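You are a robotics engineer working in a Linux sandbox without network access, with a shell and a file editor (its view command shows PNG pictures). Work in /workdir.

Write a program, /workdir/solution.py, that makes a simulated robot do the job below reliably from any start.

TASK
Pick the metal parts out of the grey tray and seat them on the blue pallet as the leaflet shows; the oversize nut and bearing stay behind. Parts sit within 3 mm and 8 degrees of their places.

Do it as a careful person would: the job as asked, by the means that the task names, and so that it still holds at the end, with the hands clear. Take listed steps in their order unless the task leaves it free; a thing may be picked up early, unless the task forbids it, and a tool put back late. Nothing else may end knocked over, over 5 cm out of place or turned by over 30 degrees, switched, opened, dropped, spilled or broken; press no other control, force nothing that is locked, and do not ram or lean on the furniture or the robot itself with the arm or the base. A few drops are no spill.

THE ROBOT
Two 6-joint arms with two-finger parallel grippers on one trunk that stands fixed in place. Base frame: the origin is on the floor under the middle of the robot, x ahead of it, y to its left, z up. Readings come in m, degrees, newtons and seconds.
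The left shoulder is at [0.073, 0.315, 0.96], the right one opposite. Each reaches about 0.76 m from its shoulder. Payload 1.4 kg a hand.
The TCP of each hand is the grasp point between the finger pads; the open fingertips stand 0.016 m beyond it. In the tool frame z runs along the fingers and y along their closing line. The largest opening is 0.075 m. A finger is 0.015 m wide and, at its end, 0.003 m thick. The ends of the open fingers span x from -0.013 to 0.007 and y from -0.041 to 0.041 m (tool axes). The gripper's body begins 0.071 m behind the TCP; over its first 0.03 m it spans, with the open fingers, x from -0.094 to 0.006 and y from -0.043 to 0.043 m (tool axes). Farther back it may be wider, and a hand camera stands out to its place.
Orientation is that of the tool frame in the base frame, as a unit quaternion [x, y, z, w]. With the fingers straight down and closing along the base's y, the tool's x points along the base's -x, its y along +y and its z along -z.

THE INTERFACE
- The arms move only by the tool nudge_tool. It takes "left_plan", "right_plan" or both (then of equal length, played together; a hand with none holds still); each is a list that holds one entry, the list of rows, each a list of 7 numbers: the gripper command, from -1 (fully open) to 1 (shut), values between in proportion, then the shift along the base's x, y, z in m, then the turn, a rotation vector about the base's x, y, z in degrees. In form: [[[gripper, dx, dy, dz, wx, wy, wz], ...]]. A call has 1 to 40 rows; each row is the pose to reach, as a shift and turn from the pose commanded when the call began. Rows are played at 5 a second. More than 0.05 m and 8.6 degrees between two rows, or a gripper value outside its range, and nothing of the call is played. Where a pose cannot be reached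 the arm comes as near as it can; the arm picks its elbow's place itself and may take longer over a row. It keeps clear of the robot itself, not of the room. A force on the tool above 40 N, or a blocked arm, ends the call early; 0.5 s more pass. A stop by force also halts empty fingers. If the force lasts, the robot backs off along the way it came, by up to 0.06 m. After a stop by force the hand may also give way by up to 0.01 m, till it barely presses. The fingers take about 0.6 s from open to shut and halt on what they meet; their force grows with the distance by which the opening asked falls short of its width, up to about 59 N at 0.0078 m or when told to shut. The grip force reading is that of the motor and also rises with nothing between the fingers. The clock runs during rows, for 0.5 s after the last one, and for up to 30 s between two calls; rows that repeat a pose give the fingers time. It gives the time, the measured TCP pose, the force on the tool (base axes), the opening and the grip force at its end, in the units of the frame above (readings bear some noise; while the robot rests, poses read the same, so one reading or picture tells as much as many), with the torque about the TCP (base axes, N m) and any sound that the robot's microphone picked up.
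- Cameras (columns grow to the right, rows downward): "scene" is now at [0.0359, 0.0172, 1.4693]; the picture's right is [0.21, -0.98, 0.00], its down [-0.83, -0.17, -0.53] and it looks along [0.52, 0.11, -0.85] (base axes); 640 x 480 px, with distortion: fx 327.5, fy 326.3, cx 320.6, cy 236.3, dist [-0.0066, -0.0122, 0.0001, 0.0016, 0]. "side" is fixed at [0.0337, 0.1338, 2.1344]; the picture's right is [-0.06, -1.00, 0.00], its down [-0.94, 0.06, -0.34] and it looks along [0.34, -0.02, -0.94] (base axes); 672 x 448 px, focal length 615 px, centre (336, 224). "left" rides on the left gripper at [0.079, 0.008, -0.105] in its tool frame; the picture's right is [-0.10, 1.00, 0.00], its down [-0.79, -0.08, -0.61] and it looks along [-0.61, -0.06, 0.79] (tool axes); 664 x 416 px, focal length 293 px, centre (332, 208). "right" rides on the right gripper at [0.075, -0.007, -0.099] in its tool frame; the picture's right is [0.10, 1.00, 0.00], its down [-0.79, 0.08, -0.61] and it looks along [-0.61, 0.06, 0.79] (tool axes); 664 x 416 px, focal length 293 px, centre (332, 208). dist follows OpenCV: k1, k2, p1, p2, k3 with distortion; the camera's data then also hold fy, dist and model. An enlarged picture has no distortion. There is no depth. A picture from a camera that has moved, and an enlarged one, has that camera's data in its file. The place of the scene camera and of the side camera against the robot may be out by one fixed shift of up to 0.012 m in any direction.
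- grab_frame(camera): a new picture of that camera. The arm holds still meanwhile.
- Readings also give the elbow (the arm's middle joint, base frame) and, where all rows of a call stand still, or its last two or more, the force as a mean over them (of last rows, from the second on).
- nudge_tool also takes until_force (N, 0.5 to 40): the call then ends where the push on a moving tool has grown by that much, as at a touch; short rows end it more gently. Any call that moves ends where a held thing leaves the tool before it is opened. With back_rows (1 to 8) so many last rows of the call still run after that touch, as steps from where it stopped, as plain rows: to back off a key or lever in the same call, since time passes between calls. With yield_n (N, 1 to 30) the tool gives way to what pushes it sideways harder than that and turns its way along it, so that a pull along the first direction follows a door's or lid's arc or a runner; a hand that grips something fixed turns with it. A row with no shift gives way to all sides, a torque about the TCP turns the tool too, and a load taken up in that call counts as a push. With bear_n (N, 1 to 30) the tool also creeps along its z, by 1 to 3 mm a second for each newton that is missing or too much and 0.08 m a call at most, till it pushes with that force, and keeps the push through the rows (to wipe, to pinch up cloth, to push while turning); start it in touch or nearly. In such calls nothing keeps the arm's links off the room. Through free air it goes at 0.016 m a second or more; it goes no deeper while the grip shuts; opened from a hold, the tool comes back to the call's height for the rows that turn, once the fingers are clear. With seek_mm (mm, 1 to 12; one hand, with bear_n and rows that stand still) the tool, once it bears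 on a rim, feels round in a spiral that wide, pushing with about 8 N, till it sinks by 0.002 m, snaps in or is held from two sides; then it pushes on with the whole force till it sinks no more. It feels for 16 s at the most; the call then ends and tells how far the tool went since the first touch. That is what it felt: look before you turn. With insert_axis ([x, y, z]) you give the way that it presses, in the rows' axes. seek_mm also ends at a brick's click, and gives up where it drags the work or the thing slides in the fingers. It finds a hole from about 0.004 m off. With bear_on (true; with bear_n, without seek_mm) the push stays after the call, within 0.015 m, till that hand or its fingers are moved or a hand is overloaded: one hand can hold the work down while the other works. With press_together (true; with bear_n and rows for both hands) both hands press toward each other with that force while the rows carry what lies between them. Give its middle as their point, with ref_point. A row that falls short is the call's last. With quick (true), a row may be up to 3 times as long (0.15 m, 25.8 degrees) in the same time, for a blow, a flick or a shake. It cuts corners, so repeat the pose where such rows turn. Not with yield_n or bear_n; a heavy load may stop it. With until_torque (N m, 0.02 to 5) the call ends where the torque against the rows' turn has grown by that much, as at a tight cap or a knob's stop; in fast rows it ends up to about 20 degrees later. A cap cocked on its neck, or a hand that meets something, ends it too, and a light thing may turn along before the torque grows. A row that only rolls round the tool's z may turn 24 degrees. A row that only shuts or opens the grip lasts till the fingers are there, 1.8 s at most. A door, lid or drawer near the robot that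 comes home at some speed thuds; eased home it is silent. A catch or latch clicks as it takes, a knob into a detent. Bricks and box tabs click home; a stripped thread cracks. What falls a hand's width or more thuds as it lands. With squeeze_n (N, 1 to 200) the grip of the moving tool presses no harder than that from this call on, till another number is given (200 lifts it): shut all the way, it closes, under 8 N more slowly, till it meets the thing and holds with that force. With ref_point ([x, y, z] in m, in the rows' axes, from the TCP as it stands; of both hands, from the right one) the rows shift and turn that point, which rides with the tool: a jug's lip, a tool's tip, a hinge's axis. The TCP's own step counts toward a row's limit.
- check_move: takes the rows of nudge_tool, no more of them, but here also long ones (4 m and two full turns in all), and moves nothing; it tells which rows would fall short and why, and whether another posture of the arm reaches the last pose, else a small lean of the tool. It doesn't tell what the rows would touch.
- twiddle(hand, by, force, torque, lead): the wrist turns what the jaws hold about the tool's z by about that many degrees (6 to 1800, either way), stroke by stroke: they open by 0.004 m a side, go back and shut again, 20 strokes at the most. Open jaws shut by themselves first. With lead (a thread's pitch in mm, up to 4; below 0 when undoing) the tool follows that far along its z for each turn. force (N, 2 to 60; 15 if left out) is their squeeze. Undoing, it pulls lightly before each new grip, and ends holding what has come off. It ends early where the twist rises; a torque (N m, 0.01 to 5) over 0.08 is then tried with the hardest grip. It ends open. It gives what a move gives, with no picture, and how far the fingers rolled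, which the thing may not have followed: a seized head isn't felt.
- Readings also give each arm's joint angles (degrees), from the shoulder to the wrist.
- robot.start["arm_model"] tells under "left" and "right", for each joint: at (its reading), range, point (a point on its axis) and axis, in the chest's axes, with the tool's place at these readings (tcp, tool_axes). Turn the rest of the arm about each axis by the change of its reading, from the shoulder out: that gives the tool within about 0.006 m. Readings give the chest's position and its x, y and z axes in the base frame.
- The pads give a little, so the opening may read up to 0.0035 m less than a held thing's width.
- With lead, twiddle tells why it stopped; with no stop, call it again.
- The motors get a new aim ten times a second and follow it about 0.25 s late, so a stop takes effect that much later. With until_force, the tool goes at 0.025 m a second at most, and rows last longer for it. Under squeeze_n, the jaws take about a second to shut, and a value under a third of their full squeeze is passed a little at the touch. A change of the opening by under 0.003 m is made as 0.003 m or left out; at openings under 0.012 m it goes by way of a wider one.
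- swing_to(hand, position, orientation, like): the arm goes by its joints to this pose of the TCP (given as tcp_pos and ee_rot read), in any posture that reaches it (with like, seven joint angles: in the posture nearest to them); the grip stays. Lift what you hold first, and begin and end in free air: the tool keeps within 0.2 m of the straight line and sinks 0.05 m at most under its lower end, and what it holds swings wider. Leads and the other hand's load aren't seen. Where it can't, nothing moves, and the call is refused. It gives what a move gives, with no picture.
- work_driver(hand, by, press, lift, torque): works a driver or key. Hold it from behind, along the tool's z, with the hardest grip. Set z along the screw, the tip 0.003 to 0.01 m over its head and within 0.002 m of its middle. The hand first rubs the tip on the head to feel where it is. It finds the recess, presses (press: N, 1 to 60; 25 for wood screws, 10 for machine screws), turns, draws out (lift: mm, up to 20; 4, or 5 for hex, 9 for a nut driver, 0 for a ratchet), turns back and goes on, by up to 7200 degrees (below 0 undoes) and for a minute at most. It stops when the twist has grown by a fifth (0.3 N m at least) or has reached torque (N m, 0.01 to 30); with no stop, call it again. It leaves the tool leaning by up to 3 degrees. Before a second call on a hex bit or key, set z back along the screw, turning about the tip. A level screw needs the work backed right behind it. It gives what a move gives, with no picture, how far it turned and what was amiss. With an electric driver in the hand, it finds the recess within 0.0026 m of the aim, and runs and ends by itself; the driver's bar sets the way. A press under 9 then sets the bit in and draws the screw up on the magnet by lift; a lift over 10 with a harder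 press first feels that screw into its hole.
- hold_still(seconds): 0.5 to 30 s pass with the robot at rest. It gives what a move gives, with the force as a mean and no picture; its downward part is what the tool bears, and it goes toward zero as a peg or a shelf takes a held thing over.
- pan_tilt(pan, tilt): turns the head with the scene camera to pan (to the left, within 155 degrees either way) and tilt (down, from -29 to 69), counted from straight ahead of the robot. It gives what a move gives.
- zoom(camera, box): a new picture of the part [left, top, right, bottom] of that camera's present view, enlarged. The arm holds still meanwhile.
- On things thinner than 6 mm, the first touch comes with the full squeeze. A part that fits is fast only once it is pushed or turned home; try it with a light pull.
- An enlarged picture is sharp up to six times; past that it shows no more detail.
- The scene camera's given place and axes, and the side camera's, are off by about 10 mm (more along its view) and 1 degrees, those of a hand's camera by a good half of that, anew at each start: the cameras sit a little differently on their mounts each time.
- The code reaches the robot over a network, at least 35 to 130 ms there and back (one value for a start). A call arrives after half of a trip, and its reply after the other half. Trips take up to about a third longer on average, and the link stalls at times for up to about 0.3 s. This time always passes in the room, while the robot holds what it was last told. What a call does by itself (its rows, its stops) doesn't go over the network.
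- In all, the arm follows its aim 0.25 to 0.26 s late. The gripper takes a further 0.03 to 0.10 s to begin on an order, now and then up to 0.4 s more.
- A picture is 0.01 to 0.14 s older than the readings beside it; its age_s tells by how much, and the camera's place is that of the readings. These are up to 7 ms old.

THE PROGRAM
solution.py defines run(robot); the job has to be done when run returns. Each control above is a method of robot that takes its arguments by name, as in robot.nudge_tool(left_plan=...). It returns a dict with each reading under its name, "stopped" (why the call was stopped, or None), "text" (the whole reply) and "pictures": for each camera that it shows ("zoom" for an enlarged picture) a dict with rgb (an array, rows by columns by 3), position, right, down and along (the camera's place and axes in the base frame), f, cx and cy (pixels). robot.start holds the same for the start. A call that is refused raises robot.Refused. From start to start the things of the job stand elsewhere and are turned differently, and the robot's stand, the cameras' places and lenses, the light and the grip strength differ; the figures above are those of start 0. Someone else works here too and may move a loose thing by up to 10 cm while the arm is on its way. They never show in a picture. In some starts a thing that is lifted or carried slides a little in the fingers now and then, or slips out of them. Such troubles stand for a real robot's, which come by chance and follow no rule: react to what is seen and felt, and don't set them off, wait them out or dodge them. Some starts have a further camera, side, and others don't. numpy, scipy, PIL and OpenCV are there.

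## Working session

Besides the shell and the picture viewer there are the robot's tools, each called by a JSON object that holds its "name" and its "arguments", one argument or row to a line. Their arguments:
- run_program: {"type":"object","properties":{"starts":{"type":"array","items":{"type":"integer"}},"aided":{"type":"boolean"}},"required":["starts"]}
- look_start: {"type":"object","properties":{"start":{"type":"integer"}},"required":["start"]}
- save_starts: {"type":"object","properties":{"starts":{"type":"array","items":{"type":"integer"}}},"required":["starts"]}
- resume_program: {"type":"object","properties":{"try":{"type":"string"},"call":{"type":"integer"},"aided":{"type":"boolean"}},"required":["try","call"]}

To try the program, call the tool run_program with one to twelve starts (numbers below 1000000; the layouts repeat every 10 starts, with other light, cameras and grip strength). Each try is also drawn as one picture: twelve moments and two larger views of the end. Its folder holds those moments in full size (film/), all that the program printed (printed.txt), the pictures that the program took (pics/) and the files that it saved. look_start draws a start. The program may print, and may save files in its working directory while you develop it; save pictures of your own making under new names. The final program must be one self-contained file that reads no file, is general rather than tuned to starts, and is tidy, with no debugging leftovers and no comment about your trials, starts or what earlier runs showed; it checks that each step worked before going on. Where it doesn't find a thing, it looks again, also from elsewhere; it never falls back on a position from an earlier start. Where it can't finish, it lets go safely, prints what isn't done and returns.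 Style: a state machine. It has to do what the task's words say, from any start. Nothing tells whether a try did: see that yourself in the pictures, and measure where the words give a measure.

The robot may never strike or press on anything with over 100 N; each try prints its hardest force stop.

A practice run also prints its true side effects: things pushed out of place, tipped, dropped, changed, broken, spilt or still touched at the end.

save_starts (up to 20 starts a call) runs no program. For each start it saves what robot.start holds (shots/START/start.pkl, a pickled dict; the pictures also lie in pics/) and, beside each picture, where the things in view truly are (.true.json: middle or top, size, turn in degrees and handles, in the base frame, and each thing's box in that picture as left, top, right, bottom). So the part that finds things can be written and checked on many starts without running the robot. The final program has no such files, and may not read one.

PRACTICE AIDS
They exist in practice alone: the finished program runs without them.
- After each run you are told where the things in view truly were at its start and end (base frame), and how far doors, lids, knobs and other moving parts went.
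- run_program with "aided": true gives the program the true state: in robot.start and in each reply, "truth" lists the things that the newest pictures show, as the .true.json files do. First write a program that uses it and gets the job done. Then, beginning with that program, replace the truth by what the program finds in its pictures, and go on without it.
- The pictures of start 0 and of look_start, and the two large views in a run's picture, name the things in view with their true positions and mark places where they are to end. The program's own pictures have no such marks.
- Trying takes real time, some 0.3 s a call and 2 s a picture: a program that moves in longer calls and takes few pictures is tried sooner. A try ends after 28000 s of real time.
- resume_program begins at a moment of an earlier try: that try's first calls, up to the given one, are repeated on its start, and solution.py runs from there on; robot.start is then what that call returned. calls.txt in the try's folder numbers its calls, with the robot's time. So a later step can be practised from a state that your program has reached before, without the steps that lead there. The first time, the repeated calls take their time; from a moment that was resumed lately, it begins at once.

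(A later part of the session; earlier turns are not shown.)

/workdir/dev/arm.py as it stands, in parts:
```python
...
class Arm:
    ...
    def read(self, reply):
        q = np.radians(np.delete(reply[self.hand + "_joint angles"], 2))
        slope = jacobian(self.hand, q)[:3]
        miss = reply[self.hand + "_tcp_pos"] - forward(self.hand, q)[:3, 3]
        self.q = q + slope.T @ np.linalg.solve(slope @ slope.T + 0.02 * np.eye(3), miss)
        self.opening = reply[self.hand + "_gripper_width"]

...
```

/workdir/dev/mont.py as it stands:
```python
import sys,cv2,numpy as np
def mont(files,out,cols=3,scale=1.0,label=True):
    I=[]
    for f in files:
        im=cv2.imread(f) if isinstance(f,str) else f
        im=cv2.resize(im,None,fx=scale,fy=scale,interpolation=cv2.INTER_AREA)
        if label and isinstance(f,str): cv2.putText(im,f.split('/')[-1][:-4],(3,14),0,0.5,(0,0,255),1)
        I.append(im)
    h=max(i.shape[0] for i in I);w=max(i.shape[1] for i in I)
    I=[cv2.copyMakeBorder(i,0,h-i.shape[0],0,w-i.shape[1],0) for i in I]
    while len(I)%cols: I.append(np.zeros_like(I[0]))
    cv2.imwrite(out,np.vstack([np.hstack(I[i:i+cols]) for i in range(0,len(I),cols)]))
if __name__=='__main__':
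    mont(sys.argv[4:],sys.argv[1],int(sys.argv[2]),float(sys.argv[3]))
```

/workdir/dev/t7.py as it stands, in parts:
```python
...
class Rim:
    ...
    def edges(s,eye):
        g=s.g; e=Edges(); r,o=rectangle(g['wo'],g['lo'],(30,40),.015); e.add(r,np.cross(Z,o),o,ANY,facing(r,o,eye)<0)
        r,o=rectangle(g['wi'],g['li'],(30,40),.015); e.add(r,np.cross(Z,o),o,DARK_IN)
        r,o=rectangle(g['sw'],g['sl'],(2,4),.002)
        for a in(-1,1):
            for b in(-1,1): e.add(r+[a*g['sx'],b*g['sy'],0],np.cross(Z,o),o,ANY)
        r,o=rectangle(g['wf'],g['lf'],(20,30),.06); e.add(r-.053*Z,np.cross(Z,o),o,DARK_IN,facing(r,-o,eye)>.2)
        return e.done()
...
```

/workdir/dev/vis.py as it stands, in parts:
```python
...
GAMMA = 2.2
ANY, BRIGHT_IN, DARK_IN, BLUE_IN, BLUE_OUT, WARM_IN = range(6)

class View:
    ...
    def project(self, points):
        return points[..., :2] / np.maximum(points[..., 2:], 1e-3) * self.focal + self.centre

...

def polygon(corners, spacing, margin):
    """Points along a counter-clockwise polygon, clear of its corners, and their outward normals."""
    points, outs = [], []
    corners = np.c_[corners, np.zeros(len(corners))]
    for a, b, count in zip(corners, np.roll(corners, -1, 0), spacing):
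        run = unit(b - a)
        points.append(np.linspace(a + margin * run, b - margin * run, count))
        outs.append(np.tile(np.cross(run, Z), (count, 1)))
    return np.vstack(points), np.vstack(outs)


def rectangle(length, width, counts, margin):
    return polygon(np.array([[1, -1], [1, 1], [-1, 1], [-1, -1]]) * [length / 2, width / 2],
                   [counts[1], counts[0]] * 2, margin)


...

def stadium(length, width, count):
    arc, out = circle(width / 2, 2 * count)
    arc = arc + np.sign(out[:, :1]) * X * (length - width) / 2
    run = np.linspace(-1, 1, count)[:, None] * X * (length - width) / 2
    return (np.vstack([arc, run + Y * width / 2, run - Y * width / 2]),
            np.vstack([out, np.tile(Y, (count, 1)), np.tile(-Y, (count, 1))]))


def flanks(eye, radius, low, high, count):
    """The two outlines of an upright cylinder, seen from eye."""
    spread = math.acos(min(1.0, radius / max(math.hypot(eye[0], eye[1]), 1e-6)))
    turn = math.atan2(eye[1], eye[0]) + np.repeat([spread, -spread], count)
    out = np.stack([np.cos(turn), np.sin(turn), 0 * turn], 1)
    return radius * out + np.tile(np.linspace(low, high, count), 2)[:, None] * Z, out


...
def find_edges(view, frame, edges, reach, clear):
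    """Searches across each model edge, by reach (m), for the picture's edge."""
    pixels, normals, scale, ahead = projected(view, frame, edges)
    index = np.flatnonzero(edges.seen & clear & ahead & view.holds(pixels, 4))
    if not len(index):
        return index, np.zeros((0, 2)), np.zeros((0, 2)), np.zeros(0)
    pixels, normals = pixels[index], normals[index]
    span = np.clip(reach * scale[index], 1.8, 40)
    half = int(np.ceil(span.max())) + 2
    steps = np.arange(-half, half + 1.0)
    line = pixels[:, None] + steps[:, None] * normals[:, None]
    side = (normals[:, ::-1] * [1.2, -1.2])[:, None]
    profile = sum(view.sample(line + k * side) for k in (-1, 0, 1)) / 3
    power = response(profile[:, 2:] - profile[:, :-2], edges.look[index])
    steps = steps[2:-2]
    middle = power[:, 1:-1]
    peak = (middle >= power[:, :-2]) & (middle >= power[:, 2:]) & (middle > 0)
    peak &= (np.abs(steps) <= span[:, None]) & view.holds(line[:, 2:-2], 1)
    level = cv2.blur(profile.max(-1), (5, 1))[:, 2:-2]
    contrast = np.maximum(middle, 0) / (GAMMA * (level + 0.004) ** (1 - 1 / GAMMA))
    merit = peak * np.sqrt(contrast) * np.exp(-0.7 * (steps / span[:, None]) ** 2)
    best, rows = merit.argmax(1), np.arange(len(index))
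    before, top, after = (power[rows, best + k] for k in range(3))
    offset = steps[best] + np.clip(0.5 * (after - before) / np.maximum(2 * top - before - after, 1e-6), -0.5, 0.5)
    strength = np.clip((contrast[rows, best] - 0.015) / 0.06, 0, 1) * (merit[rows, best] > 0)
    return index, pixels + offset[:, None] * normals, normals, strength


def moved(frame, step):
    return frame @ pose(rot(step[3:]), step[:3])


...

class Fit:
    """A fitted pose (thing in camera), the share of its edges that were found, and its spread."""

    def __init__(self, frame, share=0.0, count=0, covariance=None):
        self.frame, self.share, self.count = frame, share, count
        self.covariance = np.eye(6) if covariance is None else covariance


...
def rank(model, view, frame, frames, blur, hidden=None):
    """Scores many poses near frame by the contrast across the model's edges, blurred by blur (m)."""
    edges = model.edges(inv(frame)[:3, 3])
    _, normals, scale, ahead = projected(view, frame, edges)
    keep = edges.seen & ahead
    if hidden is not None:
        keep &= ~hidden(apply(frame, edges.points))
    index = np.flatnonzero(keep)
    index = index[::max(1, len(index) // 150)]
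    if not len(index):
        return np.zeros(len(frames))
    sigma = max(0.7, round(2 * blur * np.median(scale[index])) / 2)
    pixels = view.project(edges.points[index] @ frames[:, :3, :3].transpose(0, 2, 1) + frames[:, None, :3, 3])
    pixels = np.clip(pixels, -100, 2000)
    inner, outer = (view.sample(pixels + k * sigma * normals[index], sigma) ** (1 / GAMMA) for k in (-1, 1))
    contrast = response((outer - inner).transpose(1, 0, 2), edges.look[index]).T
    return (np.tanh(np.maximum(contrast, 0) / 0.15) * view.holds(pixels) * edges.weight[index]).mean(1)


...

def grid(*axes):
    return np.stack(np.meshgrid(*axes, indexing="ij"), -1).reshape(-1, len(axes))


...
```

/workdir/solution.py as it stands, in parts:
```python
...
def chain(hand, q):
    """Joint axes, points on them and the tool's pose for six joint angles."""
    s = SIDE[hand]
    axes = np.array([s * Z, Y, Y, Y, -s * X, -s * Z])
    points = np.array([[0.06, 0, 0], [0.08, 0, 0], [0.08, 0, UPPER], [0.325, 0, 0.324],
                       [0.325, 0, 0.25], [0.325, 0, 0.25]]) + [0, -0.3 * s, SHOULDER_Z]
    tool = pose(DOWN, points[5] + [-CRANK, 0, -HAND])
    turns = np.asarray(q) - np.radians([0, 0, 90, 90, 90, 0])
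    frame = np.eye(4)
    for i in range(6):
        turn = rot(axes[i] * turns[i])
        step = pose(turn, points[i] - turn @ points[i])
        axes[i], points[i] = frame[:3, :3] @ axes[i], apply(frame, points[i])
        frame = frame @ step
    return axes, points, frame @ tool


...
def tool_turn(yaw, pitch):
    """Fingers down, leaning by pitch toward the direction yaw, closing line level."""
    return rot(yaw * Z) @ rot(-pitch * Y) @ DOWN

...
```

View /tmp/a.png

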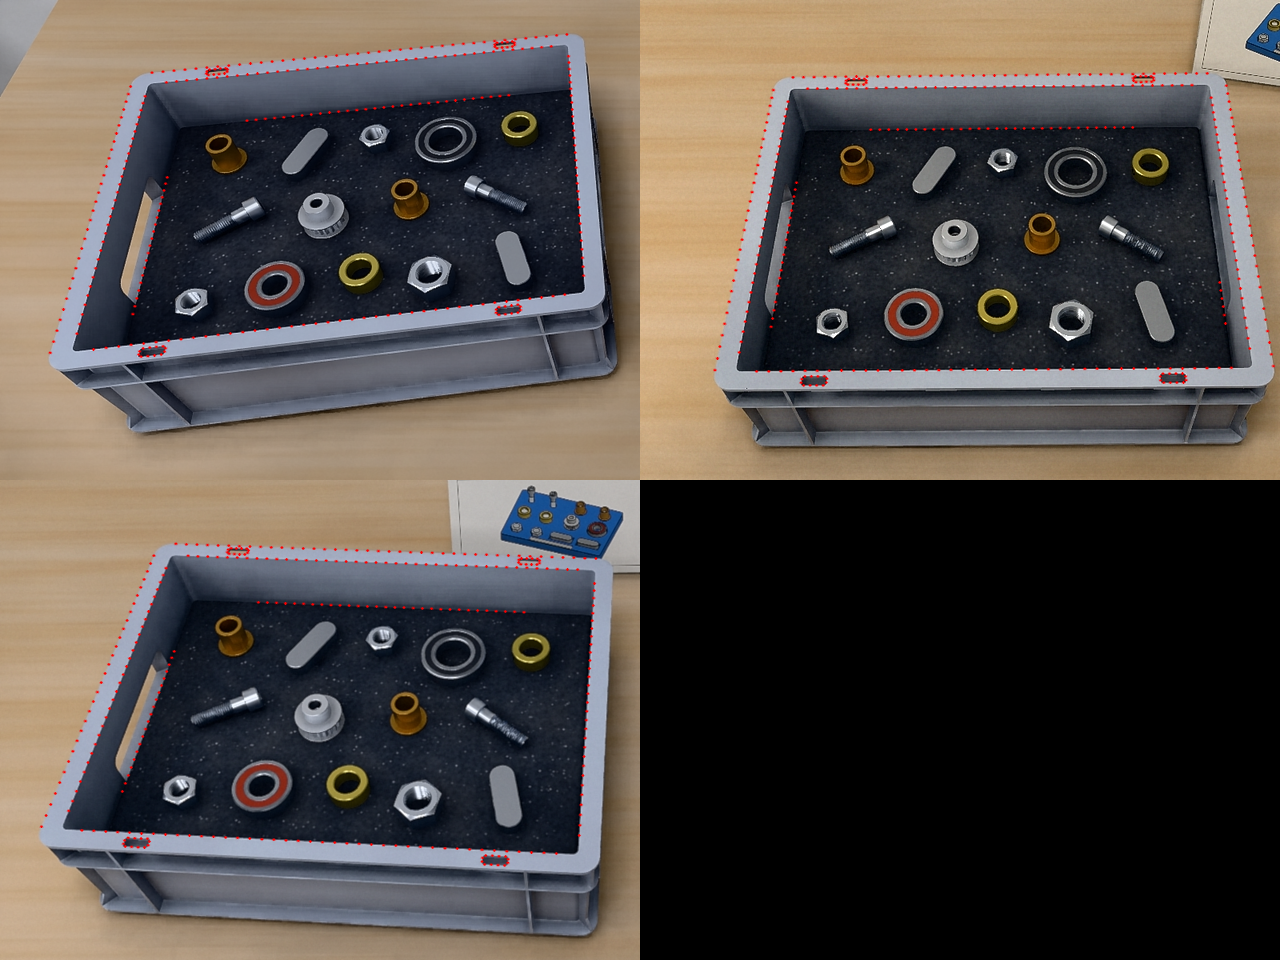

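```bash
cd /workdir/dev; mkdir -p old; cp *.py old/; cat > kin.py <<'E'
"""Seats the drive kit's parts from the grey tray on the blue pallet, in the leaflet's order.

A state machine (class Job) surveys the table with the head camera, plans one move, carries it out under the hand
cameras and surveys again. Lengths are in metres and angles in radians; poses are 4 x 4 matrices.
"""
import math

import cv2
import numpy as np
from scipy.optimize import least_squares
from scipy.spatial import cKDTree
from scipy.spatial.transform import Rotation

# ---------------------------------------------------------------- geometry

MM, DEG = 0.001, math.pi / 180
X, Y, Z = np.eye(3)


def rot(vectors):
    """Rotation matrices of rotation vectors."""
    vectors = np.asarray(vectors, float)
    if vectors.ndim == 1:
        return cv2.Rodrigues(vectors)[0]
    return Rotation.from_rotvec(vectors.reshape(-1, 3)).as_matrix().reshape(vectors.shape + (3,))


def rotvec(matrix):
    return Rotation.from_matrix(matrix).as_rotvec()


def about(axis, angles):
    return rot(np.multiply.outer(angles, axis))


def pose(matrix=np.eye(3), shift=(0, 0, 0)):
    out = np.zeros(np.broadcast_shapes(np.shape(matrix)[:-2], np.shape(shift)[:-1]) + (4, 4))
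    out[..., :3, :3], out[..., :3, 3], out[..., 3, 3] = matrix, shift, 1
    return out


def inv(frame):
    back = np.swapaxes(frame[..., :3, :3], -1, -2)
    return pose(back, -(back @ frame[..., :3, 3:])[..., 0])


def apply(frame, points):
    """Points of a frame (or of each of many frames) in the frame outside it."""
    shift = frame[:3, 3] if frame.ndim == 2 else frame[..., None, :3, 3]
    return np.asarray(points, float) @ np.swapaxes(frame[..., :3, :3], -1, -2) + shift


def raised(frame, height):
    return pose(shift=np.multiply.outer(height, Z)) @ frame


def turned(frame, matrix):
    """The frame turned about its own origin, by a rotation given in the outer axes."""
    return pose(matrix @ frame[..., :3, :3], frame[..., :3, 3])


def moved(frame, step):
    return frame @ pose(rot(step[3:]), step[:3])


def step_between(frame, other):
    change = inv(frame) @ other
    return np.r_[change[:3, 3], rotvec(change[:3, :3])]


def unit(vector):
    vector = np.asarray(vector, float)
    return vector / (np.linalg.norm(vector, axis=-1, keepdims=True) + 1e-12)


def length(vector):
    return np.linalg.norm(vector, axis=-1)


def onto(vector, other):
    """The shortest rotation that takes one direction onto another."""
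    axis = np.cross(vector, other)
    return rot(unit(axis) * math.atan2(length(axis), np.dot(vector, other)))


def levelled(frame, up=Z):
    """The frame tipped so that its direction up points straight up."""
    return turned(frame, onto(frame[:3, :3] @ up, Z))


def wrap(angle, period=2 * math.pi):
    return (angle + period / 2) % period - period / 2


def span(reach, step):
    """Values from -reach to reach, with zero among them."""
    return np.arange(-int(reach / step + 0.01), int(reach / step + 0.01) + 1) * step


def grid(*axes):
    return np.stack(np.meshgrid(*axes, indexing="ij"), -1).reshape(-1, len(axes))


def corners(half_sizes):
    return grid(*[[-half, half] for half in half_sizes])


# ---------------------------------------------------------------- kinematics

SIDE = {"left": -1.0, "right": 1.0}
DOWN = np.diag([-1.0, 1.0, -1.0])
UPPER, FORE, FORE_SKEW = 0.264, math.hypot(0.245, 0.06), math.atan2(0.06, 0.245)
WRIST, HAND, CRANK = 0.074, 0.1663, 0.044
LOW = np.array([-148, -88, 2, -88, 2, -118]) * DEG
HIGH = np.array([173, 118, 175, 88, 178, 118]) * DEG


def shoulder(hand):
    return np.array([0.06, -0.3 * SIDE[hand], 0.96])


def chain(hand, q):
    """Joint axes, points on them and the tool's pose for six joint angles."""
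    s = SIDE[hand]
    axes = np.array([s * Z, Y, Y, Y, -s * X, -s * Z])
    points = shoulder(hand) + [[0, 0, 0], [0.02, 0, 0], [0.02, 0, UPPER], [0.265, 0, 0.324], [0.265, 0, 0.25], [0.265, 0, 0.25]]
    tool = pose(DOWN, points[5] + [-CRANK, 0, -HAND])
    turns = np.asarray(q) - np.array([0, 0, 90, 90, 90, 0]) * DEG
    matrix, shift = np.eye(3), np.zeros(3)
    for i in range(6):
        after = matrix @ rot(axes[i] * turns[i])
        place = matrix @ points[i] + shift
        matrix, shift, axes[i] = after, place - after @ points[i], matrix @ axes[i]
        points[i] = place
    return axes, points, pose(matrix, shift) @ tool


def forward(hand, q):
    return chain(hand, q)[2]


def jacobian(hand, q):
    axes, points, tool = chain(hand, q)
    return np.vstack([np.cross(axes, tool[:3, 3] - points).T, axes.T])


def inverse(hand, tools):
    """Joint angles (elbow up) for tool poses; not a number beyond the arm's length."""
    s, axes = SIDE[hand], tools[..., :3, :3]
    x, y, z = np.moveaxis(tools[..., :3, 3] + axes @ [-CRANK, 0, -HAND] - shoulder(hand), -1, 0)
    yaw = np.arctan2(y, x)
    cos, sin = np.cos(yaw)[..., None], np.sin(yaw)[..., None]
    outward, across = cos * axes[..., 0, :] + sin * axes[..., 1, :], cos * axes[..., 1, :] - sin * axes[..., 0, :]
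    roll = -np.arcsin(np.clip(across[..., 2], -1, 1))
    pitch = np.arctan2(-outward[..., 2], -axes[..., 2, 2])
    spin = np.arctan2(across[..., 0], across[..., 1])
    reach, height = np.hypot(x, y) - 0.02 + WRIST * np.sin(pitch), z + WRIST * np.cos(pitch)
    bend = (reach ** 2 + height ** 2 - UPPER ** 2 - FORE ** 2) / (2 * UPPER * FORE)
    bend = np.arccos(np.where(np.abs(bend) <= 1, bend, np.nan))
    lean = np.arctan2(reach, height) - np.arctan2(FORE * np.sin(bend), UPPER + FORE * np.cos(bend))
    elbow = bend + FORE_SKEW
    return np.stack([s * yaw, lean, elbow, pitch - lean - elbow + math.pi, math.pi / 2 + s * roll, s * spin], -1)


def tool_turn(yaw, pitch):
    """Fingers down, leaning by pitch toward the direction yaw, closing line level."""
    return about(Z, yaw) @ about(-Y, pitch) @ DOWN
E
python3 - <<'E'
import re
s=open('/workdir/dev/vis.py').read()
s=s.replace("ANY, BRIGHT_IN, DARK_IN, BLUE_IN, BLUE_OUT, WARM_IN = range(6)","ANY, BRIGHT_IN, DARK_IN, BLUE_IN, BLUE_OUT = range(5)")
a=s.index("def moved("); b=s.index("class Fit:"); s=s[:a]+s[b:]
a=s.index("\n\ndef grid("); s=s[:a]
s=s.replace("def rectangle(length, width,","def rectangle(long, wide,").replace("[length / 2, width / 2],","[long / 2, wide / 2],")
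s=s.replace("def stadium(length, width, count):","def stadium(long, wide, count):")
a=s.index("def stadium"); b=s.index("def flanks"); s=s[:a]+s[a:b].replace("length","long").replace("width","wide")+s[b:]
s=s.replace("def polygon(corners, spacing","def polygon(vertices, spacing").replace("corners = np.c_[corners, np.zeros(len(corners))]","vertices = np.c_[vertices, np.zeros(len(vertices))]").replace("zip(corners, np.roll(corners, -1, 0)","zip(vertices, np.roll(vertices, -1, 0)")
s=s.replace("span = np.clip(reach","extent = np.clip(reach").replace("span.max()","extent.max()").replace("span[:, None]","extent[:, None]")
s=s.replace("pixels = view.project(edges.points[index] @ frames[:, :3, :3].transpose(0, 2, 1) + frames[:, None, :3, 3])","pixels = view.project(apply(frames, edges.points[index]))")
open('/workdir/dev/vis.py','w').write(s)
E
cat > t_kin.py <<'E'
exec(open('kin.py').read()); new=dict(globals()); old={}; exec(open('old/kin.py').read(),old)
rng=np.random.default_rng(0); w=0
for i in range(200):
    h=['left','right'][i%2]; q=rng.uniform([-1,-.3,.5,-1,.5,-2],[1,1,2,1.4,2.6,2]); T=forward(h,q)
    w=max(w,abs(T-old['forward'](h,q)).max(),abs(jacobian(h,q)-old['jacobian'](h,q)).max(),abs(forward(h,inverse(h,T))-T).max())
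print(w, inverse('left',np.array([T,T])).shape, tool_turn(np.zeros((3,1)),np.zeros(4)).shape)
E
python3 t_kin.py; python3 mont.py /tmp/a.png 3 0.64 $(ls ../runs/006_start1/pics/*.png | sed -n '5,40p' | awk 'NR%2==0' | head -15)
```

```text
1.3322676295501878e-15 (2, 6) (3, 4, 3, 3)
```

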